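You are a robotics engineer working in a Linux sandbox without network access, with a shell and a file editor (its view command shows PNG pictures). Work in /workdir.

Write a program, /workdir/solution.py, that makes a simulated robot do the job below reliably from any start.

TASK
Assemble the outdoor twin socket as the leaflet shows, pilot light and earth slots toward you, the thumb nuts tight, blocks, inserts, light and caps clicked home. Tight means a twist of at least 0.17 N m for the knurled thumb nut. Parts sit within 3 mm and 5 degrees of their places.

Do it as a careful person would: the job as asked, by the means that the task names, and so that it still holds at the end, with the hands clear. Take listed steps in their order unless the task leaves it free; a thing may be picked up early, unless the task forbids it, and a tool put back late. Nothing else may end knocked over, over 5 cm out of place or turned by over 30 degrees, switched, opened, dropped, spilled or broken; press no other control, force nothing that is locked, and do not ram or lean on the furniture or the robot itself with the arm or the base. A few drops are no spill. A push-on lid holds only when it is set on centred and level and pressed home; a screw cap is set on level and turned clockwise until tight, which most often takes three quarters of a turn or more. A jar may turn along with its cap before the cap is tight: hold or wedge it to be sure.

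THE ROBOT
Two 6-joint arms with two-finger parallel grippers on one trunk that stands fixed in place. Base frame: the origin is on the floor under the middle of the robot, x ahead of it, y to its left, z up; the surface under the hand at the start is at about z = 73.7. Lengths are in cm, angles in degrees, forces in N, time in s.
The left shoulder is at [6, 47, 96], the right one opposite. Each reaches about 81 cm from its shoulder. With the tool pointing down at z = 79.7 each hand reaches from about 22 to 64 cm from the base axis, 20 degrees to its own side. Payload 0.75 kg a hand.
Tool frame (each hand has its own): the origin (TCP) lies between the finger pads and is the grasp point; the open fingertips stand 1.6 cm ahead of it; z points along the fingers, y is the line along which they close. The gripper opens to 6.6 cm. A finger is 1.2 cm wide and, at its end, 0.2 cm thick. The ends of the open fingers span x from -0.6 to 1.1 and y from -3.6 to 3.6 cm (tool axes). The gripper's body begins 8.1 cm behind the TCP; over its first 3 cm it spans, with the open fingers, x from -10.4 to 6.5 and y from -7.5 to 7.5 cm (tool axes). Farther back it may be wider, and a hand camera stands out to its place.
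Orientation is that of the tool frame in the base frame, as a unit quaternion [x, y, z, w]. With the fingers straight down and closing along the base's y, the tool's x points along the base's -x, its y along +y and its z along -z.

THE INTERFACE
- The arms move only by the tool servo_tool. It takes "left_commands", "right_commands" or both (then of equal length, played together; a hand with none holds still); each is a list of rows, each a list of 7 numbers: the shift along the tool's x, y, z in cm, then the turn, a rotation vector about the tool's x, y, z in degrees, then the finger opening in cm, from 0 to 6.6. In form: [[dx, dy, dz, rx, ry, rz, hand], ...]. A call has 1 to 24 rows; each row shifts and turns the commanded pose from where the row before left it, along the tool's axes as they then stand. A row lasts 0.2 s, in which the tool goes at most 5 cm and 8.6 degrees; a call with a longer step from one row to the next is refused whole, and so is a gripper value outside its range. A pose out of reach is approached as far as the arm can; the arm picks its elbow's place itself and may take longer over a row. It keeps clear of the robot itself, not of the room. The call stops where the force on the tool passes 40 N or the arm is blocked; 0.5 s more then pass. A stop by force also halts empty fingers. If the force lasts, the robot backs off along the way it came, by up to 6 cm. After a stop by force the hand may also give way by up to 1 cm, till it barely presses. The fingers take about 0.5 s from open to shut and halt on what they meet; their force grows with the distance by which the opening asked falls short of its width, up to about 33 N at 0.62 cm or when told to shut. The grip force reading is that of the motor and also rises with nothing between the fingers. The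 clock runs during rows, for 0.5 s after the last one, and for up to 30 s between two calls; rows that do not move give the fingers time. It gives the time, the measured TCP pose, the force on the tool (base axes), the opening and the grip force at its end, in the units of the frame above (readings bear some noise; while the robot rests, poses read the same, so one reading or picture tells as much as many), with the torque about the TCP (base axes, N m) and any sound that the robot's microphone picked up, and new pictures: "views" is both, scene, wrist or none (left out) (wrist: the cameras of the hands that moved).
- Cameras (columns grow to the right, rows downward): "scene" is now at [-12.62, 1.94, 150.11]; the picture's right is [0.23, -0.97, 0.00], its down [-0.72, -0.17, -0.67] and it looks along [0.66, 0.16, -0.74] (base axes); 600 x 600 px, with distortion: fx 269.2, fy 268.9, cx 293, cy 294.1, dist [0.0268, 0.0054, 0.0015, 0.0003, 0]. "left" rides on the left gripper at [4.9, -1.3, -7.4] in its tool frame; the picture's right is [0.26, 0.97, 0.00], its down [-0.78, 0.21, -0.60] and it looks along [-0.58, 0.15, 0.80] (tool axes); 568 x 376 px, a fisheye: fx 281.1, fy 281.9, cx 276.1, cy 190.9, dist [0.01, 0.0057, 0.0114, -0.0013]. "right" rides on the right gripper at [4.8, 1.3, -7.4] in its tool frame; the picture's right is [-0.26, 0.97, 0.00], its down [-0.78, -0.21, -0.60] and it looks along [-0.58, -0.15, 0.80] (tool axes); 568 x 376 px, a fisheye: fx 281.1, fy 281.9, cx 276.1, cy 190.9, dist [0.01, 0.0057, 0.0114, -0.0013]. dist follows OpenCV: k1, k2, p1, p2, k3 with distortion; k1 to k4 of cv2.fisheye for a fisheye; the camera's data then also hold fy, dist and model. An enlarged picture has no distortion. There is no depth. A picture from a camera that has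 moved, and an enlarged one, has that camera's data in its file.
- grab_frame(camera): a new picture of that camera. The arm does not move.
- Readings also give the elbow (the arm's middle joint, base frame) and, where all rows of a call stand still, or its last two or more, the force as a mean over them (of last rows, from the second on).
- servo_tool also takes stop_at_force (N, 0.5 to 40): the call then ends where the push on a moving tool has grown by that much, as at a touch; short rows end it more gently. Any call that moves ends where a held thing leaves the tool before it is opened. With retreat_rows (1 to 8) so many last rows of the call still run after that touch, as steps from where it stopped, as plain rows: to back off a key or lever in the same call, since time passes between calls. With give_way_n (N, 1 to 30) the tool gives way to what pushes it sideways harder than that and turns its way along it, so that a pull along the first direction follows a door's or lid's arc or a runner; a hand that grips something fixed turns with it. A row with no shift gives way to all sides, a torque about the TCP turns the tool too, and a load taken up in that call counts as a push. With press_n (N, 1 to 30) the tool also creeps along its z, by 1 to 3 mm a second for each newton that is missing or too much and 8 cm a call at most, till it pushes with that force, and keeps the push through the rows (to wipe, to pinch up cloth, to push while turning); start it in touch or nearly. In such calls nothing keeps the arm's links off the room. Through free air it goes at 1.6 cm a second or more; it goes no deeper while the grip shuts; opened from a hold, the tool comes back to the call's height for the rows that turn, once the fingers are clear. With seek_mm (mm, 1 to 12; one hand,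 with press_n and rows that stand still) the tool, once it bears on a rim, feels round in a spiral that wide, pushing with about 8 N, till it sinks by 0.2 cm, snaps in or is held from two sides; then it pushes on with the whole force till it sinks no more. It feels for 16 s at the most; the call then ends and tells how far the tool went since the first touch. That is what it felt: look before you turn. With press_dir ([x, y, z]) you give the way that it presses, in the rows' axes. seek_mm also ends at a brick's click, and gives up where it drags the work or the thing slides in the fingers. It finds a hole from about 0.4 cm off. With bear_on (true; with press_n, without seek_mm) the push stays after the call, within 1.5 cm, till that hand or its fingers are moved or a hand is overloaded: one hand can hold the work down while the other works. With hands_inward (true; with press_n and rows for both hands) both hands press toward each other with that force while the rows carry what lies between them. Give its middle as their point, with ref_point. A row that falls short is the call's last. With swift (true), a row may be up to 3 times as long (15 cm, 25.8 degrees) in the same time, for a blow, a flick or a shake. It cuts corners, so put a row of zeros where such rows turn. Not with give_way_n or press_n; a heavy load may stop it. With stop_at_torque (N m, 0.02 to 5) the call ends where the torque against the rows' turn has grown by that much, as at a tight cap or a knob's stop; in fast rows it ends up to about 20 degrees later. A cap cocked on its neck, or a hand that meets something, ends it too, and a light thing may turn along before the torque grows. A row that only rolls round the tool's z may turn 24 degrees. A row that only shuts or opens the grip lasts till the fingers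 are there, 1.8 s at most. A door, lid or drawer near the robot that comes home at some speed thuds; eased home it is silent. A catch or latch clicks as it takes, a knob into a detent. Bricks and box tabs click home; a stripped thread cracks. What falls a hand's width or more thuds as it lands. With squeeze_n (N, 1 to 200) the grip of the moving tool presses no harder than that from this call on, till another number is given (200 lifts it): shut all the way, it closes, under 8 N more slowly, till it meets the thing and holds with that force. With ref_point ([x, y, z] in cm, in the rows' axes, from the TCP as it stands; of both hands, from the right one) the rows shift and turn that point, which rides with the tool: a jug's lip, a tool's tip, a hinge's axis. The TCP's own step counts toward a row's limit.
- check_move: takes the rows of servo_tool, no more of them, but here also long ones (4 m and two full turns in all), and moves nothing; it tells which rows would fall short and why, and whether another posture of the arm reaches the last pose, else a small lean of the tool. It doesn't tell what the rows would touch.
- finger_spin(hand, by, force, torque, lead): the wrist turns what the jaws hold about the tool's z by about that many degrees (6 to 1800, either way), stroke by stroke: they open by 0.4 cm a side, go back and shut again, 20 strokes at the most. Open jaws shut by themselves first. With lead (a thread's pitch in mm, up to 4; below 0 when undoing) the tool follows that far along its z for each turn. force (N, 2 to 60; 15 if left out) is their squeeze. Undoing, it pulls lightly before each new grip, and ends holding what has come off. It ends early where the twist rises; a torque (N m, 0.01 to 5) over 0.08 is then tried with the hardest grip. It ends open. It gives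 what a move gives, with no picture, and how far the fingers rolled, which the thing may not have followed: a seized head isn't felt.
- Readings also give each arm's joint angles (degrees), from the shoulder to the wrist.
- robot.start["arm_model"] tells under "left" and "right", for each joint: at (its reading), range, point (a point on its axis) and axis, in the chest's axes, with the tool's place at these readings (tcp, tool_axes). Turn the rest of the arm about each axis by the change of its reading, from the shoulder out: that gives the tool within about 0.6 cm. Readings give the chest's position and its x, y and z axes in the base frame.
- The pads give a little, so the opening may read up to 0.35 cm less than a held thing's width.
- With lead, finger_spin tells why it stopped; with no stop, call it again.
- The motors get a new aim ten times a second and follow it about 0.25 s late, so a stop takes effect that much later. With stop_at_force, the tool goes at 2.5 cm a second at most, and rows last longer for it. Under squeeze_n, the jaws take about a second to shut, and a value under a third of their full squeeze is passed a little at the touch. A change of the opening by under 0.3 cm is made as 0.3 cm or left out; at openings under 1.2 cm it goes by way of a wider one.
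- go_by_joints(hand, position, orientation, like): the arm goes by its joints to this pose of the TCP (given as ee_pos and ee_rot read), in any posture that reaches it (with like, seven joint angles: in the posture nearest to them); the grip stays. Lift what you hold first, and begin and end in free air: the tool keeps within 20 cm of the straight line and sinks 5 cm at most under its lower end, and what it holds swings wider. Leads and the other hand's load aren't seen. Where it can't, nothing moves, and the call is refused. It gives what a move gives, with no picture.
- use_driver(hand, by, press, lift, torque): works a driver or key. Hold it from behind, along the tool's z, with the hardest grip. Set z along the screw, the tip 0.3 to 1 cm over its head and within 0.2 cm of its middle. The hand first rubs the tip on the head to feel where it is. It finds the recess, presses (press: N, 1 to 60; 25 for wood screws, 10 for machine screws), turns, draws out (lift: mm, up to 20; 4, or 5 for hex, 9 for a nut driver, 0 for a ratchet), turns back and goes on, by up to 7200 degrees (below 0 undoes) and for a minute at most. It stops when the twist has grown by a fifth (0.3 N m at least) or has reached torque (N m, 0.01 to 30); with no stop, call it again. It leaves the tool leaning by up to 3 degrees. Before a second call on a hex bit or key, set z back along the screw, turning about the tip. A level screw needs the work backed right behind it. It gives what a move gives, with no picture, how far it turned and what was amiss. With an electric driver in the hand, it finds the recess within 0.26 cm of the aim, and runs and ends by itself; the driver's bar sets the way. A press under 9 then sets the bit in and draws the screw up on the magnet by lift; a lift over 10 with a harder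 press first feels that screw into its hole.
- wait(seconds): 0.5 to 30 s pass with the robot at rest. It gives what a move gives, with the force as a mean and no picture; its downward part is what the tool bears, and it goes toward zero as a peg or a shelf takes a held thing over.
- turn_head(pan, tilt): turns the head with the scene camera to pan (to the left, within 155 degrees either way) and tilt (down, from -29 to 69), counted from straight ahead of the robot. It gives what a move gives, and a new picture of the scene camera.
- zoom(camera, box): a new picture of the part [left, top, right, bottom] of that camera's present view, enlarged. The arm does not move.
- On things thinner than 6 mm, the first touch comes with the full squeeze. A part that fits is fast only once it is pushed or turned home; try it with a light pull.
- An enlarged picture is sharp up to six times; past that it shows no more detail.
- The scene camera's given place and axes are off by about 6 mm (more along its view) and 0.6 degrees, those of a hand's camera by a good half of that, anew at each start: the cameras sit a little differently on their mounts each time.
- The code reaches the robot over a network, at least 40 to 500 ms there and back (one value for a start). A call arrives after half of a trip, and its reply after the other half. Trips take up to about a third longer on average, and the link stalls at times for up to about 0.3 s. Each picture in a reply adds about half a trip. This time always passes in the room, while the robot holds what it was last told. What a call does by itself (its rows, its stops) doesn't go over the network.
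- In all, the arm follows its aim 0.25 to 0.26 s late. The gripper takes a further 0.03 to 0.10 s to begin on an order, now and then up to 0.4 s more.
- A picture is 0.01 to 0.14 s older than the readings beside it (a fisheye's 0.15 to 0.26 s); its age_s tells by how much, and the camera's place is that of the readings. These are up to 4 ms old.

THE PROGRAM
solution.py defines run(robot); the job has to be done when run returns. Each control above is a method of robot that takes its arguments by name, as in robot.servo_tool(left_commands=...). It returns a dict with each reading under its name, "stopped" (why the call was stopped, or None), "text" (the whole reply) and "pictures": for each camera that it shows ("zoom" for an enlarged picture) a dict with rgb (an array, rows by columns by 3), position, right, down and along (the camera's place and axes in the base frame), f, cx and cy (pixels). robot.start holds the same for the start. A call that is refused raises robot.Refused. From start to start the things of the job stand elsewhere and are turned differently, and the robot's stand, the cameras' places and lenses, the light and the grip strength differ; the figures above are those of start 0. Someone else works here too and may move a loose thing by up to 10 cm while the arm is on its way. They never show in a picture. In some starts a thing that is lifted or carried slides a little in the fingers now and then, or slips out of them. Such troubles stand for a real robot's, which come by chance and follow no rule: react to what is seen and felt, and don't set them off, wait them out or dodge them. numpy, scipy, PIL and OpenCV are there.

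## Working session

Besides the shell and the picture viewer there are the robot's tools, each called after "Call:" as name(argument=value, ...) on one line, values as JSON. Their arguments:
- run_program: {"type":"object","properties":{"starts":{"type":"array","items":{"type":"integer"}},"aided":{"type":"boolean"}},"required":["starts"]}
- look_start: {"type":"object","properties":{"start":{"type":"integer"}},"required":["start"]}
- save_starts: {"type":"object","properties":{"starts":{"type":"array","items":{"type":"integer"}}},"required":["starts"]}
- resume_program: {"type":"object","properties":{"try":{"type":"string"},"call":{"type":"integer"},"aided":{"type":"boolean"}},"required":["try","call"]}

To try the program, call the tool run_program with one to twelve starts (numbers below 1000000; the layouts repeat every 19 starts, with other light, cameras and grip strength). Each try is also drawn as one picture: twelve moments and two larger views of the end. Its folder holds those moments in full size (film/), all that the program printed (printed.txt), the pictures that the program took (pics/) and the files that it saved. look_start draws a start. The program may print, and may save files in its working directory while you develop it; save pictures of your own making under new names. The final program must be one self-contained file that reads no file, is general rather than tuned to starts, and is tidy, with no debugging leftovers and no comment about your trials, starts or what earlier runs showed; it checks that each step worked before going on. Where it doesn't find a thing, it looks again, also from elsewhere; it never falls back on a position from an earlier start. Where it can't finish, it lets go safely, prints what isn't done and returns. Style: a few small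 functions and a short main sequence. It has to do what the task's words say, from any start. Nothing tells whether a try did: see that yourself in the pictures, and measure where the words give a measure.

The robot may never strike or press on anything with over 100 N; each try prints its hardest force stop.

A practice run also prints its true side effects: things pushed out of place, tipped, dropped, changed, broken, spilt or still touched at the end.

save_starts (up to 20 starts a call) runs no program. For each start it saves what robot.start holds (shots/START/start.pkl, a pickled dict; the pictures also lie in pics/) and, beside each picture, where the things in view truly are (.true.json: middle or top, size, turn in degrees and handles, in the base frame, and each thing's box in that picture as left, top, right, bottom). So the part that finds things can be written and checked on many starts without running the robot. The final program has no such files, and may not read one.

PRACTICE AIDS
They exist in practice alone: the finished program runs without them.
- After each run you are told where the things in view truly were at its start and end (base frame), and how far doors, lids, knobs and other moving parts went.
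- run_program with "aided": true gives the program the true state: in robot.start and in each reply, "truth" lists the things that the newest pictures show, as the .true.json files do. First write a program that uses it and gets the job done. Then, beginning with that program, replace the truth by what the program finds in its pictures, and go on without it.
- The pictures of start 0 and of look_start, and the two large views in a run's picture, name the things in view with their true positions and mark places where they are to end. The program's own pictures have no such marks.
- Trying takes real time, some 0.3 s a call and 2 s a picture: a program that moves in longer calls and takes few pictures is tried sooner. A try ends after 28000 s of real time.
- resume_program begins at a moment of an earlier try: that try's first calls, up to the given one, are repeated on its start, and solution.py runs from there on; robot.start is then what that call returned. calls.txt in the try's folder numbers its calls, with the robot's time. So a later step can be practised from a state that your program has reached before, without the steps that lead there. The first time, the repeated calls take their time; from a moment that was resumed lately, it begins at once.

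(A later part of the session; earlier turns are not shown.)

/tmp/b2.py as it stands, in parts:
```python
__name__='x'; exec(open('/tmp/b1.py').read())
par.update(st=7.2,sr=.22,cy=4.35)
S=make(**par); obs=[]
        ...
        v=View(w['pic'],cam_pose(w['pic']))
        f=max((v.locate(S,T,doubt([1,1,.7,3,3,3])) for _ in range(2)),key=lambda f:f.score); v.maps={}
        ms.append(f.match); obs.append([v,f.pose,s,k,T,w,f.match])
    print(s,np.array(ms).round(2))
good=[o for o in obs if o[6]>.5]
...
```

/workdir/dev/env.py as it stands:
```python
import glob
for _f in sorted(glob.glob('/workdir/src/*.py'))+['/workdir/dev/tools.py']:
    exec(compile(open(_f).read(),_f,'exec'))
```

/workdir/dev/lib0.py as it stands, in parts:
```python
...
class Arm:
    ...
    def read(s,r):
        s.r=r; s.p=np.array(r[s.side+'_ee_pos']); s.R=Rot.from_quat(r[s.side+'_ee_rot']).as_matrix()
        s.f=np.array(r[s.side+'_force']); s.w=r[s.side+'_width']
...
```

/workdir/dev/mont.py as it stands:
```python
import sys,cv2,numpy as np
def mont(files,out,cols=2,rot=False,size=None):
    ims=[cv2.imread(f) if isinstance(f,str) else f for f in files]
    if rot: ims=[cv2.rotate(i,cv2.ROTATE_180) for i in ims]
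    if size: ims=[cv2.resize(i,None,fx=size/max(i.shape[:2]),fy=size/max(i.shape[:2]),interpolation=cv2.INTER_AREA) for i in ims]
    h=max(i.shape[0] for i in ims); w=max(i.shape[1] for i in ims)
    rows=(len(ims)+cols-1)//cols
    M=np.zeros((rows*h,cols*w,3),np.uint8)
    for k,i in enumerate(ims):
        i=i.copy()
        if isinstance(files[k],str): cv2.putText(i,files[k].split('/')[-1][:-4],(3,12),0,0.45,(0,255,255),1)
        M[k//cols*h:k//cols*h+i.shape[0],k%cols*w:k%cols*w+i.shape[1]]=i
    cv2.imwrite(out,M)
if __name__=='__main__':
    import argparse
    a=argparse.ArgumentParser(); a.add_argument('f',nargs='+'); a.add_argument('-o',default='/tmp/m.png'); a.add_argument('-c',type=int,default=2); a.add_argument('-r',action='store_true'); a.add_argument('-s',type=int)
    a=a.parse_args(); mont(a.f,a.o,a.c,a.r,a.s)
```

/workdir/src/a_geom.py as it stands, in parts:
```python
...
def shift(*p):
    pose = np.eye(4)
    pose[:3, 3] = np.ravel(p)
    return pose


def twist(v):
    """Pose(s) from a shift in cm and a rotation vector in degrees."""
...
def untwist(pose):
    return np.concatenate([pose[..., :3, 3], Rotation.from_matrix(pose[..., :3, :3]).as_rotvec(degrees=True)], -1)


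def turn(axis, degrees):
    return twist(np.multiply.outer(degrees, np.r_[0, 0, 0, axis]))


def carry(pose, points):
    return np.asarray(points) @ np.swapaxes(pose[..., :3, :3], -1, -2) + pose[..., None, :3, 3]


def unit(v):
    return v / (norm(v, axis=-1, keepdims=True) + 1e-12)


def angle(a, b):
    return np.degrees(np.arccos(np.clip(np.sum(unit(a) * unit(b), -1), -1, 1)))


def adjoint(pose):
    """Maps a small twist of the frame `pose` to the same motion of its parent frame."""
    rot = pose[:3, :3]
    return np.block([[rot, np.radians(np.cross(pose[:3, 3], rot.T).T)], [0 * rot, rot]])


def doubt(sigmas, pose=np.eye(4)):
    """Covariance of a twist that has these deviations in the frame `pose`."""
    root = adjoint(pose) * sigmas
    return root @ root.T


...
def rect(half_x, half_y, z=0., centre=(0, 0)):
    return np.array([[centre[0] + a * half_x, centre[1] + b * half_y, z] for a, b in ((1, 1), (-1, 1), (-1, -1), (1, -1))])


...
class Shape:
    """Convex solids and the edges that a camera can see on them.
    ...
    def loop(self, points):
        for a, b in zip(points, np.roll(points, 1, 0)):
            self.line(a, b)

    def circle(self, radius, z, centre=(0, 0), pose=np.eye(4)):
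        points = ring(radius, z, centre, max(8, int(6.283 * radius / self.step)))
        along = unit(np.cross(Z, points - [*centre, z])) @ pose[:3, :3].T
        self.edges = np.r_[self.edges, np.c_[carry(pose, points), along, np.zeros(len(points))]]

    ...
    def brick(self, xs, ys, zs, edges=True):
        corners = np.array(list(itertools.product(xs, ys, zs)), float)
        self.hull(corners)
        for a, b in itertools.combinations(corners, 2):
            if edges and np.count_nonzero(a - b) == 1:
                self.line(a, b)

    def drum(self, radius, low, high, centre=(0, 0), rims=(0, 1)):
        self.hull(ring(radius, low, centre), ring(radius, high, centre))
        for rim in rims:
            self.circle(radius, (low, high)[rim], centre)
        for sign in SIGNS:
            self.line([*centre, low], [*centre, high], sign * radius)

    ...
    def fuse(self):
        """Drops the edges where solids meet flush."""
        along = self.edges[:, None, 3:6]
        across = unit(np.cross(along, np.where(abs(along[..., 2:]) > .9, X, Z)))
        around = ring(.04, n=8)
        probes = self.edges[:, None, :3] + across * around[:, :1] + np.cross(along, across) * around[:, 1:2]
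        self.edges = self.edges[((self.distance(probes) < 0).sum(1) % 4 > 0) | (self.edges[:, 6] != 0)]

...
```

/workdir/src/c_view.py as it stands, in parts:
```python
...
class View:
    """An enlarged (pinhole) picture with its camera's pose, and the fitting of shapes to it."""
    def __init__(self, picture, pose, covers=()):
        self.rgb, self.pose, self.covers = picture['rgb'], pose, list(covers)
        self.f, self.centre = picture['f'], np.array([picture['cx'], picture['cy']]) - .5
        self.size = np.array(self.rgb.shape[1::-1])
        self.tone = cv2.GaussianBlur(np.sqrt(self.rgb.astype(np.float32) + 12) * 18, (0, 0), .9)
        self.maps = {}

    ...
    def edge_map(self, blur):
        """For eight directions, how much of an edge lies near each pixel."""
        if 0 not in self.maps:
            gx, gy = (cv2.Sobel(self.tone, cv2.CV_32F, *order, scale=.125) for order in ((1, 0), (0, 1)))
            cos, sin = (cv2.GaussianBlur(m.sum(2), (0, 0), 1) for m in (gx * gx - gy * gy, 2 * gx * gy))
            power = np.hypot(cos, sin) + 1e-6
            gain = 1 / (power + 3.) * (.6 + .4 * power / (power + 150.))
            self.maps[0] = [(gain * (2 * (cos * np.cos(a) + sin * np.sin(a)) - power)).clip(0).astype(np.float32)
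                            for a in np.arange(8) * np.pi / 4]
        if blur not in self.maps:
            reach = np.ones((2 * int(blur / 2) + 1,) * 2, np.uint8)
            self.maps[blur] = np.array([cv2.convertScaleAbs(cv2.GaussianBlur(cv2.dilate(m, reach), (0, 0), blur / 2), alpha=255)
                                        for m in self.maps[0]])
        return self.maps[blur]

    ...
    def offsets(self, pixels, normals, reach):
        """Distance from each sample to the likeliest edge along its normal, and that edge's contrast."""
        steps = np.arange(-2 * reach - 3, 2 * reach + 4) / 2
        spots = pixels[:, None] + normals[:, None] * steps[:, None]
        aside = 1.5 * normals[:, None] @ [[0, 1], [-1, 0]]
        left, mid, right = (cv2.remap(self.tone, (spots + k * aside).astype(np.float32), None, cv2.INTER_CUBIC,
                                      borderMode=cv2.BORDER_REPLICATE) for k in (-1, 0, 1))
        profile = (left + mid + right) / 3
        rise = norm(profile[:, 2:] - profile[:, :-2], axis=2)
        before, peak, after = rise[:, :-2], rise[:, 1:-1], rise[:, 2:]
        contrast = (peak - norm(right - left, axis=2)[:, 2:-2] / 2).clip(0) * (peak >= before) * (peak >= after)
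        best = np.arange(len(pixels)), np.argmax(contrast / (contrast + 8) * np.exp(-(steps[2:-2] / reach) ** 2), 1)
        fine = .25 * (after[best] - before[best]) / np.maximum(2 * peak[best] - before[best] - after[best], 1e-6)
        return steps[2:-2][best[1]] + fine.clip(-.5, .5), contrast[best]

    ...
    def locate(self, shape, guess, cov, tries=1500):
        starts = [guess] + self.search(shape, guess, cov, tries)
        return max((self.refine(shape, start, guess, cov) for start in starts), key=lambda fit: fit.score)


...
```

```bash
cd /workdir; python3 - <<'E'
import re
p='src/c_view.py'; s=open(p).read()
s=s.replace("self.tone = cv2.GaussianBlur(np.sqrt(self.rgb.astype(np.float32) + 12) * 18, (0, 0), .9)","self.tone = cv2.GaussianBlur(self.rgb.astype(np.float32), (0, 0), .9)")
s=s.replace("            gx, gy = (cv2.Sobel(self.tone, cv2.CV_32F, *order, scale=.125)","            gx, gy = (cv2.Sobel(np.sqrt(self.tone + 12), cv2.CV_32F, *order, scale=2.25)")
s=s.replace("        best = np.arange(len(pixels)), np.argmax(contrast /","        contrast *= 9 / np.sqrt(profile[:, 2:-2].mean(2).clip(0) + 12)\n        best = np.arange(len(pixels)), np.argmax(contrast /")
open(p,'w').write(s)
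E
cat > src/b_kin.py <<'E'


# ---------------------------------------------------------------- the arms' geometry

SHOULDER = {'left': np.array([6., 47, 96]), 'right': np.array([6., -47, 96])}
UPPER_ARM, FOREARM, HAND, ELBOW_SET = 30.585, 30., 19.97, 11.227
JOINT_AXES = (Z, Y, Y, X, Y, X)
LINKS = (np.eye(4), turn(Y, ELBOW_SET) @ shift(UPPER_ARM * Z) @ turn(Y, -90 - ELBOW_SET), shift(FOREARM * X),
         np.eye(4), np.eye(4), shift(HAND * X) @ turn(Y, 90))


def forward(side, joints):
    """Tool pose at these joint angles, and the tool's twist for a degree of each joint."""
    pose, screws = shift(SHOULDER[side]), []
    for value, axis, link in zip(joints, JOINT_AXES, LINKS):
        screws.append(adjoint(pose)[:, 3:] @ axis)
        pose = pose @ turn(axis, value) @ link
    return pose, adjoint(inv(pose)) @ np.array(screws).T


def joints_for(side, pose):
    """Joint angles (elbow up, wrist not flipped) for one tool pose or many."""
    wrist = pose[..., :3, 3] - HAND * pose[..., :3, 2] - SHOULDER[side]
    reach = norm(wrist, axis=-1)
    bend = np.arccos(np.clip((reach ** 2 - UPPER_ARM ** 2 - FOREARM ** 2) / (2 * UPPER_ARM * FOREARM), -1, 1))
    lean = np.arccos(wrist[..., 2] / reach) - np.arctan2(FOREARM * np.sin(bend), UPPER_ARM + FOREARM * np.cos(bend))
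    waist, lean, bend = np.degrees([np.arctan2(wrist[..., 1], wrist[..., 0]), lean, bend])
    m = turn(Y, 90 - lean - bend) @ turn(Z, -waist) @ pose @ turn(Y, -90)
    hand = np.degrees([np.arctan2(m[..., 1, 0], -m[..., 2, 0]), np.arccos(m[..., 0, 0].clip(-1, 1)),
                       np.arctan2(m[..., 0, 1], m[..., 0, 2])])
    return np.stack([waist, lean - ELBOW_SET, bend + ELBOW_SET, *hand], -1)
E
sed -i 's/par.update(st=7.2,sr=.22,cy=4.35)/par.update(st=7.25,sr=.25,cy=4.4,sx=4.1,sy=7.6,sw=1.25,sz=2.7,fl=.12,rim=.82,px=.76,py=1.26,dx=2.3)/; s/for _ in range(2)),key/for _ in range(1)),key/; s/    print(s,np.array(ms).round(2))//' /tmp/b2.py; python3 /tmp/b2.py | head -2
cat > /tmp/c1.py <<'E'
exec(open('/workdir/dev/env.py').read())
from scipy.optimize import least_squares
out=pickle.load(open('dev/boxfits.pkl','rb'))
def tool(o):
    T=shift(o['r'][o['side']+'_ee_pos']); T[:3,:3]=Rotation.from_quat(o['r'][o['side']+'_ee_rot']).as_matrix(); return T
for s in (12,13,15,17):
  for side in ('left','right'):
    O=[o for o in out if o['s']==s and o['side']==side]
    Ms=np.array([untwist(inv(tool(o))@o['cam']) for o in O]); M=twist(Ms.mean(0))
    print(s,side,'mount',Ms.mean(0),Ms.std(0))
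    for use in ('tool','cam'):
        Q=[joints_for(side,tool(o) if use=='tool' else o['cam']@inv(M)) for o in O]
        def errs(x):
            return np.array([untwist(inv(forward(side,q+x[:6])[0])@o['T']@twist(x[12:18])@inv(o['seen'])@inv(M@twist(x[6:12]))) for o,q in zip(O,Q)])
        def res(x):
            return np.r_[(errs(x)/[.07,.07,.07,.25,.25,.25]).ravel(),x[:6]/3,x[6:12]/[.3,.3,.3,.4,.4,.4],x[12:18]/[.05,.05,.05,.01,.01,.3]]
        r=least_squares(res,np.zeros(18)); print('  ',use,r.x[:12].round(2),'res',errs(r.x).std(0))
E
python3 /tmp/c1.py
```

```text
rms 0.266 hx=5.004, h=5.518?, wall=0.320, post=1.818, sx=4.096, sy=7.594, sr=0.235, st=7.244?, sw=1.237, sz=2.710?, fl=0.130?, cx=-0.001, cy=4.394, ox=1.155, oy=1.659, rim=0.842?, px=0.745, py=1.239, dx=2.294, dr=0.788
rms 0.267 hx=5.004, h=5.518?, wall=0.320, post=1.818, sx=4.096, sy=7.594, sr=0.235, st=7.244?, sw=1.237, sz=2.710?, fl=0.131?, cx=-0.002, cy=4.394, ox=1.155, oy=1.659, rim=0.843?, px=0.744, py=1.238, dx=2.293, dr=0.788?
12 left mount [  4.984  -1.32   -7.302 -31.149 -24.012  72.531] [0.018 0.016 0.014 0.117 0.127 0.056]
   tool [ 0.93 -0.35  0.65 -3.09 -0.61  3.61  0.05  0.05 -0.29 -0.08  0.18  0.2 ] res [0.041 0.041 0.022 0.091 0.135 0.121]
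   cam [ 0.93 -0.39  0.71 -2.99 -0.61  3.64  0.05  0.04 -0.28 -0.07  0.17  0.2 ] res [0.038 0.034 0.023 0.07  0.108 0.115]
12 right mount [  4.648   1.328  -7.287 -25.691 -33.374 100.912] [0.012 0.017 0.018 0.095 0.13  0.064]
   tool [-0.6  -0.22  0.63  1.36  0.05 -1.59  0.03 -0.23 -0.9   0.01 -0.19 -0.18] res [0.016 0.018 0.018 0.078 0.087 0.058]
   cam [-0.59 -0.31  0.65  1.38  0.   -1.56  0.03 -0.25 -0.85  0.02 -0.17 -0.17] res [0.017 0.023 0.026 0.086 0.068 0.056]
13 left mount [  4.993  -1.323  -7.305 -31.167 -23.964  72.339] [0.014 0.017 0.015 0.058 0.056 0.05 ]
   tool [-0.84 -0.27  0.8   1.07 -2.33 -2.8  -0.15  0.39  0.14  0.38 -0.08 -0.1 ] res [0.035 0.048 0.022 0.093 0.112 0.17 ]
   cam [-0.85 -0.26  0.78  1.1  -2.31 -2.87 -0.15  0.39  0.14  0.38 -0.09 -0.1 ] res [0.036 0.049 0.029 0.063 0.108 0.165]
13 right mount [  4.717   1.348  -7.367 -25.68  -33.348 100.721] [0.018 0.013 0.015 0.061 0.049 0.041]
   tool [-0.1  -0.92  1.42  2.42 -3.42  2.97 -0.27 -0.18  0.38  0.22 -0.18 -0.02] res [0.094 0.095 0.045 0.214 0.162 0.184]
   cam [-0.1  -0.94  1.42  2.45 -3.42  2.93 -0.28 -0.19  0.4   0.23 -0.19 -0.02] res [0.094 0.099 0.044 0.215 0.16  0.174]
15 left mount [  4.985  -1.32   -7.303 -31.15  -23.978  72.483] [0.016 0.019 0.015 0.055 0.053 0.042]
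   tool [-1.76  0.07  0.33  3.54 -1.78 -1.29 -0.11  0.17 -0.68 -0.26 -0.08 -0.07] res [0.028 0.036 0.02  0.07  0.097 0.152]
   cam [-1.76  0.05  0.34  3.54 -1.78 -1.29 -0.11  0.16 -0.68 -0.26 -0.08 -0.06] res [0.025 0.032 0.021 0.062 0.08  0.153]
15 right mount [  4.713   1.351  -7.369 -25.674 -33.401 100.835] [0.014 0.019 0.016 0.063 0.057 0.061]
   tool [ 0.66 -0.38  0.63 -0.48 -1.77 -0.99 -0.12 -0.25 -0.37 -0.08  0.    0.01] res [0.037 0.053 0.033 0.119 0.087 0.132]
   cam [ 0.68 -0.39  0.63 -0.52 -1.74 -0.89 -0.12 -0.26 -0.36 -0.09  0.02  0.02] res [0.037 0.055 0.03  0.119 0.094 0.112]
17 left mount [  4.989  -1.326  -7.309 -31.171 -23.981  72.418] [0.014 0.017 0.012 0.073 0.066 0.04 ]
   tool [ 0.59  0.56 -0.57 -1.08  1.47  3.54  0.2  -0.01 -0.04  0.07 -0.07 -0.01] res [0.02  0.025 0.023 0.078 0.067 0.059]
   cam [ 0.59  0.61 -0.59 -1.08  1.52  3.55  0.2   0.01 -0.06  0.07 -0.06 -0.01] res [0.016 0.02  0.026 0.064 0.056 0.048]
17 right mount [  4.709   1.353  -7.36  -25.67  -33.377 100.744] [0.014 0.013 0.016 0.078 0.066 0.059]
   tool [-0.41 -0.03 -0.05  1.19  0.43  2.06 -0.06  0.11  0.27  0.2   0.02  0.07] res [0.042 0.034 0.027 0.103 0.107 0.077]
   cam [-0.4   0.   -0.09  1.21  0.44  2.11 -0.06  0.11  0.25  0.19  0.03  0.08] res [0.049 0.037 0.03  0.091 0.106 0.074]
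```

```bash
cd /workdir; cat > /tmp/c2.py <<'E'
exec(open('/workdir/dev/env.py').read())
from scipy.optimize import least_squares
out=pickle.load(open('dev/boxfits.pkl','rb'))
def tool(o):
    T=shift(o['r'][o['side']+'_ee_pos']); T[:3,:3]=Rotation.from_quat(o['r'][o['side']+'_ee_rot']).as_matrix(); return T
for s in (12,13,15,17):
  for side in ('left','right'):
    O=[o for o in out if o['s']==s and o['side']==side]
    Ms=np.array([untwist(inv(tool(o))@o['cam']) for o in O]); M=twist(Ms.mean(0))
    Q=np.array([joints_for(side,o['cam']@inv(M)) for o in O]); Qc=np.array([joints_for(side,shift(o['cmd'][0])@np.block([[o['cmd'][1],np.zeros((3,1))],[0,0,0,1]])) for o in O])
    D=np.sign(np.diff(Q,axis=0,prepend=Q[:1]))
    print(s,side,'lag+',np.array([np.median((Q-Qc)[D[:,j]>0,j]) for j in range(6)]).round(2),'lag-',np.array([np.median((Q-Qc)[D[:,j]<0,j]) for j in range(6)]).round(2))
    for name,F in (('play',[D]),('gain',[(Q-Q.mean(0))/57]),('harm',[np.sin(np.radians(Q)),np.cos(np.radians(Q))]),('both',[D,(Q-Q.mean(0))/57])):
        def errs(x):
            dq=x[:6]+sum(f*x[18+6*i:24+6*i] for i,f in enumerate(F))
            return np.array([untwist(inv(forward(side,q)[0])@o['T']@twist(x[12:18])@inv(o['seen'])@inv(M@twist(x[6:12]))) for o,q in zip(O,Q+dq)])
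        def res(x):
            return np.r_[(errs(x)/[.03,.03,.03,.1,.1,.1]).ravel(),x[:6]/3,x[6:12]/[.3,.3,.3,.4,.4,.4],x[12:18]/[.05,.05,.05,.01,.01,.3],x[18:]/.5]
        r=least_squares(res,np.zeros(18+6*len(F)),max_nfev=4); print('  ',name,'res',errs(r.x).std(0),r.x[6:9].round(2),r.x[18:].round(2) if name=='play' else '')
E
python3 /tmp/c2.py
```

```text
12 left lag+ [-0.22 -0.19 -0.57 -0.27  0.33 -0.08] lag- [ 0.4   1.14  0.02 -0.27  0.35  0.55]
   play res [0.022 0.016 0.02  0.068 0.067 0.067] [ 0.05  0.05 -0.28] [ 0.   -0.   -0.    0.    0.01  0.01]
   gain res [0.021 0.017 0.021 0.069 0.076 0.068] [ 0.04  0.04 -0.26] 
   harm res [0.02  0.016 0.021 0.067 0.078 0.066] [ 0.04  0.04 -0.26] 
   both res [0.021 0.016 0.021 0.07  0.077 0.068] [ 0.04  0.04 -0.27] 
12 right lag+ [-0.33  0.45 -1.28 -0.47  0.93 -0.54] lag- [ 0.31  1.85 -0.69 -0.3   0.76  0.39]
   play res [0.015 0.02  0.022 0.076 0.054 0.035] [ 0.03 -0.23 -0.88] [ 0.    0.01  0.01  0.01 -0.01  0.02]
   gain res [0.015 0.019 0.023 0.079 0.055 0.036] [ 0.02 -0.25 -0.85] 
   harm res [0.016 0.019 0.023 0.077 0.053 0.038] [ 0.02 -0.25 -0.86] 
   both res [0.016 0.02  0.021 0.076 0.051 0.035] [ 0.03 -0.27 -0.81] 
13 left lag+ [-0.32 -0.21 -0.31 -0.09  0.14 -0.25] lag- [ 0.24  1.25  0.14 -0.15  0.13  0.36]
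   play res [0.02  0.025 0.023 0.056 0.07  0.066] [-0.15  0.41  0.12] [-0.01 -0.02 -0.03 -0.04 -0.   -0.01]
   gain res [0.017 0.023 0.021 0.065 0.081 0.072] [-0.15  0.36  0.21] 
   harm res [0.018 0.022 0.021 0.066 0.082 0.071] [-0.15  0.36  0.21] 
   both res [0.017 0.022 0.021 0.065 0.08  0.074] [-0.15  0.37  0.21] 
13 right lag+ [-0.13  0.1  -0.33 -0.79  0.37 -0.25] lag- [ 0.21  1.5   0.28 -0.59  0.52  0.56]
   play res [0.034 0.035 0.027 0.103 0.067 0.067] [-0.31 -0.13  0.38] [ 0.01  0.01 -0.03 -0.01  0.03  0.03]
   gain res [0.028 0.035 0.027 0.097 0.094 0.083] [-0.35 -0.18  0.5 ] 
   harm res [0.024 0.028 0.027 0.095 0.084 0.092] [-0.34 -0.19  0.53] 
   both res [0.027 0.031 0.027 0.107 0.091 0.084] [-0.34 -0.19  0.52] 
15 left lag+ [-0.28  0.19 -0.86 -0.48  0.57 -0.25] lag- [ 0.4   1.41 -0.61 -0.23  0.47  0.33]
   play res [0.021 0.022 0.018 0.059 0.069 0.082] [-0.11  0.18 -0.71] [-0.02 -0.01 -0.01 -0.07  0.01 -0.03]
   gain res [0.022 0.021 0.015 0.066 0.063 0.066] [-0.1   0.08 -0.51] 
   harm res [0.022 0.02  0.015 0.062 0.067 0.061] [-0.1   0.07 -0.48] 
   both res [0.021 0.019 0.014 0.068 0.062 0.068] [-0.1   0.08 -0.51] 
15 right lag+ [-0.4   0.46 -0.83 -0.36  0.74 -0.6 ] lag- [ 0.3   1.69 -0.41 -0.14  0.57  0.31]
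   play res [0.028 0.03  0.021 0.082 0.072 0.046] [-0.13 -0.23 -0.37] [ 0.02 -0.01 -0.03 -0.03 -0.01  0.03]
   gain res [0.028 0.029 0.017 0.088 0.076 0.064] [-0.14 -0.3  -0.23] 
   harm res [0.027 0.029 0.017 0.087 0.074 0.06 ] [-0.14 -0.29 -0.25] 
   both res [0.028 0.027 0.017 0.089 0.076 0.063] [-0.14 -0.3  -0.23] 
17 left lag+ [-0.16 -0.11 -0.78 -0.29  0.17 -0.31] lag- [ 0.48  1.29 -0.13 -0.05  0.35  0.35]
   play res [0.014 0.019 0.024 0.064 0.056 0.043] [ 0.2   0.01 -0.07] [ 0.01 -0.01 -0.    0.   -0.01  0.01]
   gain res [0.014 0.017 0.02  0.062 0.06  0.041] [ 0.2   0.01 -0.06] 
   harm res [0.014 0.016 0.02  0.062 0.061 0.041] [ 0.2   0.01 -0.07] 
   both res [0.014 0.017 0.02  0.06  0.06  0.04 ] [ 0.19  0.01 -0.06] 
17 right lag+ [-0.22  0.38 -0.89 -0.72  0.65 -0.18] lag- [ 0.28  1.64 -0.65 -0.36  0.49  0.57]
   play res [0.047 0.035 0.027 0.082 0.095 0.057] [-0.06  0.12  0.24] [ 0.    0.01  0.02  0.   -0.    0.02]
   gain res [0.044 0.034 0.028 0.085 0.096 0.039] [-0.06  0.1   0.27] 
   harm res [0.043 0.032 0.028 0.086 0.089 0.044] [-0.05  0.1   0.27] 
   both res [0.043 0.033 0.027 0.086 0.095 0.042] [-0.06  0.08  0.32] 
```

```bash
cd /workdir
cat > src/d_models.py <<'E'


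# ---------------------------------------------------------------- the kit, in the frame of the box

BOX_TOP, STUD_TOP, FLOOR = 5.6, 7.33, .21
STUDS = [(a * 4.1, b * 7.6) for a, b in ((-1, 1), (1, -1), (1, 1), (-1, -1))]
SEATS = {'red': 4.4, 'blue': 0., 'green': -4.4}


def box_shape():
    s = Shape(.45)
    s.brick((-5, 5), (-8.5, 8.5), (0, FLOOR))
    for a in SIGNS:
        s.brick((a * 5, a * 4.69), (-8.5, 8.5), (FLOOR, BOX_TOP))
        s.brick((-1.24, 1.24), (a * 8.5, a * 8.19), (FLOOR, 2.8))
        for b in SIGNS:
            s.brick((a * 1.24, a * 4.69), (b * 8.5, b * 8.19), (FLOOR, BOX_TOP))
            s.brick((a * 3.19, a * 4.69), (b * 6.69, b * 8.19), (FLOOR, BOX_TOP))
    s.fuse()
    s.edges = s.edges[s.edges[:, 2] > np.where(abs(s.edges[:, 0]) < 1.3, 2.7, BOX_TOP - .01)]
    for stud in STUDS:
        s.drum(.235, BOX_TOP, STUD_TOP, stud)
    for y in SEATS.values():
        s.loop(rect(1.155, 1.66, .92, (0, y)))
        s.loop(rect(.745, 1.24, FLOOR + .02, (0, y)))
        s.circle(.79, FLOOR + .02, (2.295, y))
        for a in SIGNS:
            s.brick((a * 1.155, a * .95), (y - 1.66, y + 1.66), (FLOOR, .92), False)
            s.brick((-1.155, 1.155), (y + a * 1.66, y + a * 1.45), (FLOOR, .92), False)
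    return s


BOX = box_shape()
E
cat > src/e_arm.py <<'E'


# ---------------------------------------------------------------- cameras and arms

def picture_pose(picture):
    pose = shift(picture['position'])
    pose[:3, :3] = Rotation.from_matrix(np.array([picture[k] for k in ('right', 'down', 'along')]).T).as_matrix()
    return pose


def enlarge(robot, camera, point, radius):
    """Enlarged picture of a ball round a point that is given in the camera's frame."""
    lens = robot.start['pictures'][camera]
    off_axis = np.radians(angle(point, Z))
    middle = unit(point[:2]) * (off_axis if lens['model'] == 'fisheye' else np.tan(off_axis)) * lens['f']
    size = np.array(lens['rgb'].shape[1::-1])
    half = np.clip(lens['f'] * np.arctan(radius / norm(point)), size[0] / 12, min(size[1] / 2 - 1, lens['f'] * .7))
    middle = np.clip(middle + [lens['cx'], lens['cy']], half, size - half)
    return robot.zoom(camera=camera, box=[int(v) for v in (*(middle - half), *(middle + half))])['pictures']['zoom']


FRICTION = np.array([.28, .72, .40, .12, .10, .35])      # degrees by which a sliding joint trails its command
STIFFNESS = np.array([43., 265, 227, 10.4, 37, 10.4]) * 1.745      # N cm per degree


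class Arm:
    """One arm, commanded in joint angles and calibrated against the jig."""

    def __init__(self, robot, side, base):
        self.robot, self.side, self.opening = robot, side, 6.6
        self.signs = np.array([-1, 1, 1, -1, 1, -1]) if side == 'left' else np.ones(6)
        self.read(robot.start)
        self.command, self.droop = self.joints.copy(), np.zeros(6)
        self.given_mount = inv(forward(side, self.joints)[0]) @ picture_pose(robot.start['pictures'][side])
        self.first_base = self.base = base
        self.offsets, self.mount, self.eye_to_tool = np.zeros(6), self.given_mount, inv(self.given_mount)
        self.sightings, self.errors = [], np.zeros(18)
        self.prior = self.cov = np.diag(np.array([1.5, 1.5, 1.5, .1, .1, 1, 1.5, 1, 1, 3, 3, 3, .4, .4, .6, .4, .4, .4]) ** 2)

    def read(self, reply):
        get = lambda name: np.array(reply[f'{self.side}_{name}'], float)
        joints = np.delete(get('joint angles'), 2) * self.signs
        pose, slope = forward(self.side, joints)
        miss = (get('ee_pos') - pose[:3, 3]) @ pose[:3, :3]
        self.joints = joints + slope[:3].T @ np.linalg.solve(slope[:3] @ slope[:3].T + .04 * np.eye(3), miss)
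        self.width, self.reply = float(get('width')), reply
        self.force, self.torque = get('force'), get('ft_torque')

    def camera_at(self, joints):
        """True camera pose, and its twist in the jig's frame for each unit of the calibration."""
        flange, slope = forward(self.side, joints + self.offsets)
        flange = self.base @ flange
        return flange @ self.mount, np.c_[np.eye(6), adjoint(flange) @ slope, adjoint(flange @ self.mount)]

    def pose_at(self, joints):
        return self.camera_at(joints)[0] @ self.eye_to_tool

    @property
    def pose(self):
        return self.pose_at(self.joints)

    def joints_at(self, pose):
        return joints_for(self.side, inv(self.base) @ pose @ inv(self.mount @ self.eye_to_tool)) - self.offsets

    def learn(self, view, fit):
        """Takes in one more sighting of the jig and fits the base, the joints' zeros and the camera's mount anew."""
        noise = inv(fit.info + 1e-3 * np.eye(6)) + doubt([.02] * 3 + [.05] * 3, view.pose)
        self.sightings.append((view.joints, inv(view.pose) @ fit.pose, inv(noise)))
        for _ in range(3):
            info, pull = inv(self.prior), -inv(self.prior) @ self.errors
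            for joints, seen, weight in self.sightings:
                camera, slope = self.camera_at(joints)
                miss = untwist(camera @ seen)
                weight = weight / (1 + miss @ weight @ miss / 30) ** .5
                info, pull = info + slope.T @ weight @ slope, pull - slope.T @ weight @ miss
            self.cov = inv(info)
            self.errors += self.cov @ pull
            self.base, self.offsets = twist(self.errors[:6]) @ self.first_base, self.errors[6:12].copy()
            self.mount = self.given_mount @ twist(self.errors[12:])

    def look(self, point, radius):
        picture = enlarge(self.robot, self.side, carry(inv(self.camera_at(self.joints)[0]), [point])[0], radius)
        joints = joints_for(self.side, picture_pose(picture) @ inv(self.given_mount))
        pose, slope = self.camera_at(joints)
        view = View(picture, pose)
        view.joints, view.cov = joints, slope @ self.cov @ slope.T
        return view

    def play(self, commands, pace=1., **options):
        """Sends these joint commands as rows, with more rows between them where they lie far apart."""
        rows, pose = [], forward(self.side, self.command)[0]
        for goal in commands:
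            while True:
                speed = forward(self.side, self.command)[1] @ (goal - self.command)
                steps = np.ceil(max(norm(speed[:3]) / 5, norm(speed[3:]) / 15, abs(goal - self.command).max() / 15) / pace + 1e-9)
                self.command = self.command + (goal - self.command) / steps
                last, pose = pose, forward(self.side, self.command)[0]
                rows.append([*map(float, untwist(inv(last) @ pose)), float(self.opening)])
                if steps == 1:
                    break
        for k in range(0, len(rows), 24):
            self.read(self.robot.servo_tool(**{f'{self.side}_commands': rows[k:k + 24]}, swift=True, **options))
            if self.reply['stopped']:
                print('STOPPED', self.reply['stopped'])
E
cat > dev/e5.py <<'E'
import pickle,time
np.set_printoptions(precision=2,suppress=True,linewidth=200)
DOWN=turn(Y,180)
def okq(A,T):
    q=A.joints_at(T)
    return q[2]>42 and abs(q[3])<120 and 20<q[4]<120 and abs(q[5])<165 and q[1]<68
def run(robot):
    tr=robot.start['truth']; tr=tr['things'] if isinstance(tr,dict) else tr
    pn=[t for t in tr if 'panel' in t['name']][0]; g=[t for t in tr if 'gasket' in t['name']][0]
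    d=np.array(pn['centre'])-g['centre']; a=np.degrees(np.arctan2(d[1],d[0]))
    J=shift(*pn['centre'][:2],pn['foot_top_z'][0]-1.2)@turn(Z,a)@shift(-5,-24,0); B=inv(J)
    L=Arm(robot,'left',B); R=Arm(robot,'right',B)
    def go(A,T,hold=3): A.play([A.joints_at(T)-A.droop]*(1+hold))
    park={'left':B@shift(25,66,108)@DOWN,'right':B@shift(25,-62,108)@DOWN}
    go(R,park['right'],0)
    out=dict(J=J,truth=tr,finger=[],own=[],parts=[],settle=[])
    r=robot.turn_head(pan=5,tilt=15); H=picture_pose(r['pictures']['scene'])
    for roll,op in ((0,6.6),(0,0),(45,0),(90,0),(90,6.6)):
        T=shift(24,0,134)@turn(Y,24)@turn(X,90)@turn(Z,180+roll)
        print(joints_for('left',T)); L.opening=op; L.play([joints_for('left',T)]*5)
        Tm=forward('left',L.joints)[0]
        out['finger'].append((enlarge(robot,'scene',carry(inv(H)@Tm,[[0,0,-3.5]])[0],8),Tm,L.width))
    go(L,park['left'],0)
    rng=np.random.default_rng(0)
    for A in (L,R):
        sh=carry(B,[SHOULDER[A.side]])[0]
        def views(c,n,dist,zmin,vz=-.6):
            az0=np.degrees(np.arctan2(*(c-sh)[1::-1])); ps=[]
            for roll in np.linspace(-150,150,n):
              for k in range(500):
                az=rng.uniform(-70,70)
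                Rt=turn(Z,az0+az)@turn(Y,-rng.uniform(-10,45))@turn(Z,roll-az)@DOWN
                v=(Rt@A.mount)[:3,2]
                if v[2]>vz: continue
                T=shift(c-v*rng.uniform(*dist)-Rt[:3,0]*-.5)@Rt
                if T[2,3]>zmin and okq(A,T): ps.append(T); break
            return ps
        az0=np.degrees(np.arctan2(*(-sh)[1::-1])); via=turn(Z,az0)@shift(-12,0,22)@turn(Y,-20)@DOWN
        go(A,via,0)
        for T in views(3*Z,7,(10,16),12.5):
            go(A,T); v=A.look(3*Z,12); f=v.locate(BOX,np.eye(4),v.cov+doubt([.1]*3+[.2]*3)); A.learn(v,f)
            print(A.side,A.reply['time'],f.match,untwist(f.pose),A.errors)
        go(A,via)
        for op in (0,1.5,3,4.5,6.6):
            A.opening=op; A.play([A.command]*3); v=A.look(A.pose[:3,3],6)
            out['own'].append(dict(side=A.side,rgb=v.rgb,f=v.f,cx=v.centre[0]+.5,cy=v.centre[1]+.5,width=A.width,mount=A.mount,given=A.given_mount))
        seen=set()
        for t in tr:
            c=carry(B,[t['centre']])[0]
            if (c[1]>0)!=(A is L) or (t['name'],t['tilt']) in seen or 'red t' in t['name']: continue
            if 'insert' not in t['name'] and c[0]>8: continue
            seen.add((t['name'],t['tilt'])); big=t['size'][0]>10
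            for T in views(c,4,(8,12) if big else (6,9),9 if abs(c[1])<15 and abs(c[0])<13 else 5.5,-.55):
                go(A,shift(0,0,4)@A.pose,0); go(A,shift(0,0,4)@T,0); go(A,T)
                v=A.look(c,max(t['size'])*.6+.3)
                out['parts'].append(dict(t=t,side=A.side,rgb=v.rgb,f=v.f,cx=v.centre[0]+.5,cy=v.centre[1]+.5,pose=v.pose))
        go(A,shift(0,0,6)@A.pose,0); go(A,via,0)
        if A is L:
          for k in range(6):
            T=shift(rng.uniform(-3,3),rng.uniform(0,6),14)@turn(Z,az0)@turn(Y,-20)@turn(Z,rng.uniform(-60,60))@DOWN; q=A.joints_at(T)
            s=np.sign(q-A.joints); c=q-A.droop+s*FRICTION; A.play([c]*4)
            for it in range(5):
                e=A.joints-q; print('settle',k,it,e,A.pose[:3,3]-T[:3,3],A.droop)
                if it==4: break
                m=np.ones(6) if k%2 else abs(e)>np.array([.03,.03,.04,.08,.08,.15])
                A.droop=A.droop+e*m; c=q-A.droop+s*FRICTION; b=c-s*m*(2*FRICTION+.5)
                A.play([b,b,c,c,c])
        go(A,park[A.side],0)
    pickle.dump(out,open('data.pkl','wb'))
E
cat src/*.py dev/e5.py > solution.py
```

```text
(no output)
```

Call:
run_program(starts=[3], aided=true)

```text
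start 3: the program ran to its end; ended at 404 s after 254 calls; force stops 0; side effects: none; picture: runs/008_start3/film.png
truly, at the start (base frame, cm): orange gasket middle [41.8, 28.9, 77.3], turned -97.0 degrees; blue socket panel middle [56.7, 27.1, 78.0], turned -97.0 degrees; grey cable grommet middle [36.3, -7.8, 77.4], turned 116.0 degrees; grey cable grommet middle [59.4, 3.8, 77.4], turned -125.0 degrees; red terminal block middle [30.0, -23.5, 76.6], turned 37.0 degrees; blue terminal block middle [29.1, -14.6, 76.6], turned -65.0 degrees; green terminal block middle [33.4, -11.3, 77.0], turned -97.0 degrees; knurled thumb nut middle [51.5, -11.1, 76.5], turned -124.0 degrees; knurled thumb nut middle [35.7, -1.8, 76.5], turned 135.0 degrees; knurled thumb nut middle [45.7, -21.9, 76.5], turned -97.0 degrees; knurled thumb nut middle [40.1, -27.5, 76.5], turned 152.0 degrees; cream socket insert middle [44.2, -34.6, 76.7], turned -23.0 degrees; grey weather cap middle [58.7, -6.2, 77.1], turned -111.0 degrees; cream socket insert middle [56.8, -26.9, 77.5], turned 41.0 degrees; grey weather cap middle [37.5, 6.6, 77.1], turned 22.0 degrees; red pilot light middle [36.9, -19.8, 76.6], turned -116.0 degrees
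truly, at the end (base frame, cm): orange gasket middle [41.8, 28.9, 77.3], turned -97.0 degrees; blue socket panel middle [56.7, 27.1, 78.0], turned -97.0 degrees; grey cable grommet middle [36.3, -7.8, 77.4], turned 116.0 degrees; grey cable grommet middle [59.4, 3.8, 77.4], turned -125.0 degrees; red terminal block middle [30.0, -23.5, 76.6], turned 37.0 degrees; blue terminal block middle [29.1, -14.6, 76.6], turned -65.0 degrees; green terminal block middle [33.4, -11.3, 77.0], turned -97.0 degrees; knurled thumb nut middle [51.5, -11.1, 76.5], turned -124.0 degrees; knurled thumb nut middle [35.7, -1.8, 76.5], turned 135.0 degrees; knurled thumb nut middle [45.7, -21.9, 76.5], turned -97.0 degrees; knurled thumb nut middle [40.1, -27.5, 76.5], turned 152.0 degrees; cream socket insert middle [44.2, -34.6, 76.7], turned -23.0 degrees; grey weather cap middle [58.7, -6.2, 77.1], turned -111.0 degrees; cream socket insert middle [56.8, -26.9, 77.5], turned 41.0 degrees; grey weather cap middle [37.5, 6.6, 77.1], turned 22.0 degrees; red pilot light middle [36.9, -19.8, 76.6], turned -116.0 degrees
0.41 -0.42 -0.33  0.24] [0.07 0.17 0.1 ] [-0.34  1.32 -0.95  0.34  0.37 -0.08]
settle 3 4 [-0.04  0.12 -0.1   0.17  0.25 -0.06] [-0.04  0.03 -0.09] [-0.06  1.01 -0.54 -0.09  0.04  0.16]
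settle 4 0 [ 0.33 -0.2   0.3  -0.02  0.1  -0.1 ] [0.09 0.35 0.01] [-0.06  1.01 -0.54 -0.09  0.04  0.16]
settle 4 1 [-0.36  0.1  -0.12  0.08  0.28 -0.6 ] [-0.25 -0.26 -0.06] [ 0.27  0.81 -0.24 -0.09  0.13  0.16]
settle 4 2 [ 0.12 -0.05 -0.18 -0.22  0.24  0.3 ] [0.04 0.04 0.13] [-0.09  0.91 -0.36 -0.01  0.41 -0.44]
settle 4 3 [-0.01 -0.06  0.21  0.27 -0.31 -0.1 ] [ 0.06  0.05 -0.03] [ 0.02  0.86 -0.54 -0.23  0.65 -0.14]
settle 4 4 [-0.02 -0.06  0.05 -0.03 -0.17 -0.3 ] [ 0.01 -0.05  0.05] [ 0.02  0.8  -0.33  0.04  0.34 -0.14]
settle 5 0 [ 0.1   0.27 -0.2  -0.18 -0.05  0.25] [ 0.1   0.   -0.14] [ 0.02  0.8  -0.33  0.04  0.34 -0.14]
settle 5 1 [ 0.03 -0.18  0.08 -0.1  -0.05  0.15] [0.   0.   0.14] [ 0.13  1.07 -0.54 -0.14  0.28  0.11]
settle 5 2 [-0.17  0.27 -0.47  0.4   0.37 -0.25] [ 0.02 -0.09 -0.02] [ 0.16  0.89 -0.46 -0.24  0.23  0.25]
settle 5 3 [ 0.05  0.11 -0.32 -0.4   0.22  0.25] [ 0.02 -0.08  0.06] [-0.01  1.16 -0.93  0.15  0.6  -0.  ]
settle 5 4 [ 0.02 -0.62  0.86  0.02 -0.28  0.15] [-0.18  0.15  0.13] [ 0.04  1.27 -1.25 -0.24  0.83  0.24]
right 200.6 0.8821359060070821 [-0.56  0.43  0.46  1.6   1.09 -1.75] [ 0.27  0.06 -0.19 -0.    0.    0.17  0.16  0.17  0.11 -0.81  0.38 -1.61  0.01 -0.01  0.04 -0.    0.01 -0.03]
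right 203.4 0.8112730089321062 [-0.06 -0.1  -0.04 -0.06 -0.1  -0.08] [ 0.24  0.18 -0.19 -0.    0.    0.14  0.19  0.12  0.01 -0.67  0.65 -1.72  0.1   0.07  0.16  0.1   0.07  0.  ]
right 206.3 0.7296847082200209 [ 0.07  0.08  0.09  0.07 -0.05 -0.04] [ 0.29  0.05  0.1   0.01  0.02  0.29  0.39  0.18  0.06 -0.94  0.66 -1.25  0.12 -0.04  0.37  0.17  0.12  0.05]
right 209.2 0.8166851160025105 [ 0.03  0.02 -0.   -0.15 -0.07 -0.09] [ 0.29 -0.05  0.17  0.01  0.03  0.32  0.4   0.4  -0.25 -0.86  0.73 -1.3   0.09 -0.08  0.38  0.12  0.15  0.07]
right 212.3 0.8300249779845229 [ 0.06 -0.01  0.06 -0.04  0.04 -0.02] [ 0.3  -0.04  0.1   0.05  0.09  0.35  0.47  0.18 -0.04 -0.97  0.71 -1.19  0.11 -0.1   0.42  0.09  0.16  0.08]
right 215.1 0.8150733032914669 [ 0.    0.01  0.03 -0.01  0.06  0.01] [ 0.29 -0.03  0.05  0.06  0.1   0.33  0.46  0.15 -0.03 -1.    0.72 -1.21  0.12 -0.09  0.42  0.11  0.15  0.08]
right 218.1 0.6860843138448799 [ 0.   -0.02 -0.03  0.01  0.03  0.11] [ 0.3   0.02 -0.12  0.08  0.12  0.33  0.47  0.04 -0.05 -1.03  0.86 -1.19  0.12 -0.06  0.37  0.11  0.15  0.07]
```

```bash
cd /workdir/runs/008_start3/; cut -c1-190 printed.txt | head -34; cd pics;  python3 /workdir/dev/mont.py $(ls *zoom.png | head -4)
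```

```text
[-56.34  -4.74  80.04 -69.14  36.38 -49.32]
[-56.34  -4.74  80.04 -69.14  36.38 -49.32]
[-56.34  -4.74  80.04 -69.14  36.38  -4.32]
[-56.34  -4.74  80.04 -69.14  36.38  40.68]
[-56.34  -4.74  80.04 -69.14  36.38  40.68]
left 31.6 0.7674156387914808 [ 0.48 -0.12 -0.21 -0.17 -0.67 -0.15] [-0.1   0.01  0.3   0.    0.    0.01 -0.04 -0.04  0.02 -0.17  0.66 -0.12  0.01  0.01 -0.04 -0.01 -0.   -0.01]
left 34.4 0.7600042850012902 [-0.33 -0.07 -0.06 -0.03  0.53 -0.34] [-0.05  0.1   0.06 -0.   -0.   -0.11 -0.18 -0.25 -0.1   0.86  0.88 -1.25  0.06  0.04  0.   -0.24  0.12  0.06]
left 37.5 0.8483191519168191 [0.34 0.63 0.02 0.4  0.35 0.55] [ 0.11 -0.1  -0.16 -0.01  0.02 -0.18 -0.42  0.11  0.07  1.47  0.22 -2.03 -0.04  0.18 -0.66 -0.4   0.   -0.04]
left 40.5 0.7675672159644211 [ 0.03  0.07 -0.01 -0.01  0.    0.03] [ 0.15 -0.2  -0.24 -0.02  0.02 -0.15 -0.41 -0.07  0.2   1.46  0.29 -1.96 -0.06  0.16 -0.69 -0.42  0.02 -0.02]
left 43.2 0.6443805029883982 [ 0.02 -0.02 -0.01 -0.08 -0.06 -0.03] [ 0.13 -0.2  -0.23 -0.02  0.03 -0.13 -0.38 -0.01  0.12  1.44  0.32 -1.91 -0.06  0.16 -0.69 -0.44  0.04 -0.  ]
left 46.0 0.8440774824683219 [-0.   -0.01  0.   -0.01 -0.03 -0.03] [ 0.12 -0.19 -0.2  -0.01  0.02 -0.13 -0.38  0.03  0.11  1.44  0.31 -1.93 -0.07  0.15 -0.68 -0.45  0.04 -0.  ]
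left 48.8 0.8536788017572822 [-0.   -0.02 -0.03  0.03  0.01  0.01] [ 0.12 -0.19 -0.21 -0.01  0.02 -0.13 -0.37  0.03  0.09  1.41  0.32 -1.9  -0.06  0.16 -0.7  -0.45  0.05  0.  ]
settle 0 0 [ 0.16  1.04 -1.25 -0.04  1.03  0.41] [ 0.22  0.02 -0.38] [0. 0. 0. 0. 0. 0.]
settle 0 1 [ 0.04 -0.33  0.35 -0.05  0.01 -0.19] [-0.09  0.1   0.12] [ 0.16  1.04 -1.25  0.    1.03  0.41]
settle 0 2 [-0.07 -0.37  0.82  0.05 -0.9  -0.09] [-0.09  0.   -0.03] [ 0.2   0.7  -0.9   0.    1.03  0.22]
settle 0 3 [ 0.02 -0.29  0.73 -0.15 -0.11  0.21] [-0.24  0.16 -0.15] [ 0.13  0.33 -0.08  0.    0.13  0.22]
settle 0 4 [ 0.08  0.29 -0.36  0.37  0.09 -0.39] [ 0.2   0.07 -0.08] [ 0.13  0.04  0.65 -0.15  0.02  0.43]
settle 1 0 [ 0.47  0.45 -0.93 -0.11  0.59 -0.16] [0.4  0.28 0.04] [ 0.13  0.04  0.65 -0.15  0.02  0.43]
settle 1 1 [-0.59  0.49 -0.91  0.49  0.29 -0.26] [-0.05 -0.54  0.03] [ 0.61  0.49 -0.27 -0.27  0.61  0.27]
settle 1 2 [ 0.04 -0.06  0.2  -0.42  0.12  0.34] [-0.14 -0.   -0.07] [ 0.01  0.99 -1.19  0.23  0.9   0.01]
settle 1 3 [-0.17  0.03  0.34  0.37 -0.73 -0.46] [ 0.02 -0.1  -0.16] [ 0.05  0.93 -0.99 -0.2   1.01  0.34]
settle 1 4 [ 0.1  -0.03 -0.11 -0.23  0.3   0.44] [-0.01  0.05  0.07] [-0.12  0.95 -0.65  0.18  0.29 -0.12]
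settle 2 0 [-0.16 -0.3   0.43  0.13 -0.03 -0.1 ] [-0.18 -0.03  0.06] [-0.12  0.95 -0.65  0.18  0.29 -0.12]
settle 2 1 [ 0.37  0.54 -0.87 -0.36  0.55 -0.3 ] [ 0.26  0.17 -0.09] [-0.28  0.65 -0.23  0.31  0.29 -0.12]
settle 2 2 [-0.33 -0.06  0.19  0.34 -0.58  0.  ] [-0.06 -0.27  0.01] [ 0.09  1.19 -1.1  -0.05  0.84 -0.42]
settle 2 3 [ 0.08 -0.56  0.99  0.04 -0.18  0.  ] [-0.16  0.24 -0.  ] [-0.24  1.13 -0.92  0.29  0.25 -0.42]
settle 2 4 [ 0.14  0.2  -0.31 -0.17  0.14 -0.1 ] [ 0.1   0.04 -0.03] [-0.16  0.57  0.07  0.29  0.07 -0.42]
settle 3 0 [ 0.13  0.58 -0.61  0.09 -0.05  0.64] [ 0.28 -0.02 -0.21] [-0.16  0.57  0.07  0.29  0.07 -0.42]
settle 3 1 [ 0.14  0.16 -0.45 -0.31  0.37 -0.16] [ 0.09 -0.    0.07] [-0.03  1.16 -0.53  0.38  0.03  0.23]
settle 3 2 [-0.45  0.01  0.03  0.27 -0.03 -0.16] [-0.24 -0.29 -0.02] [ 0.1   1.32 -0.98  0.07  0.4   0.07]
settle 3 3 [ 0.29 -0.32  0.41 -0.42 -0.33  0.24] [0.07 0.17 0.1 ] [-0.34  1.32 -0.95  0.34  0.37 -0.08]
settle 3 4 [-0.04  0.12 -0.1   0.17  0.25 -0.06] [-0.04  0.03 -0.09] [-0.06  1.01 -0.54 -0.09  0.04  0.16]
settle 4 0 [ 0.33 -0.2   0.3  -0.02  0.1  -0.1 ] [0.09 0.35 0.01] [-0.06  1.01 -0.54 -0.09  0.04  0.16]
settle 4 1 [-0.36  0.1  -0.12  0.08  0.28 -0.6 ] [-0.25 -0.26 -0.06] [ 0.27  0.81 -0.24 -0.09  0.13  0.16]
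```

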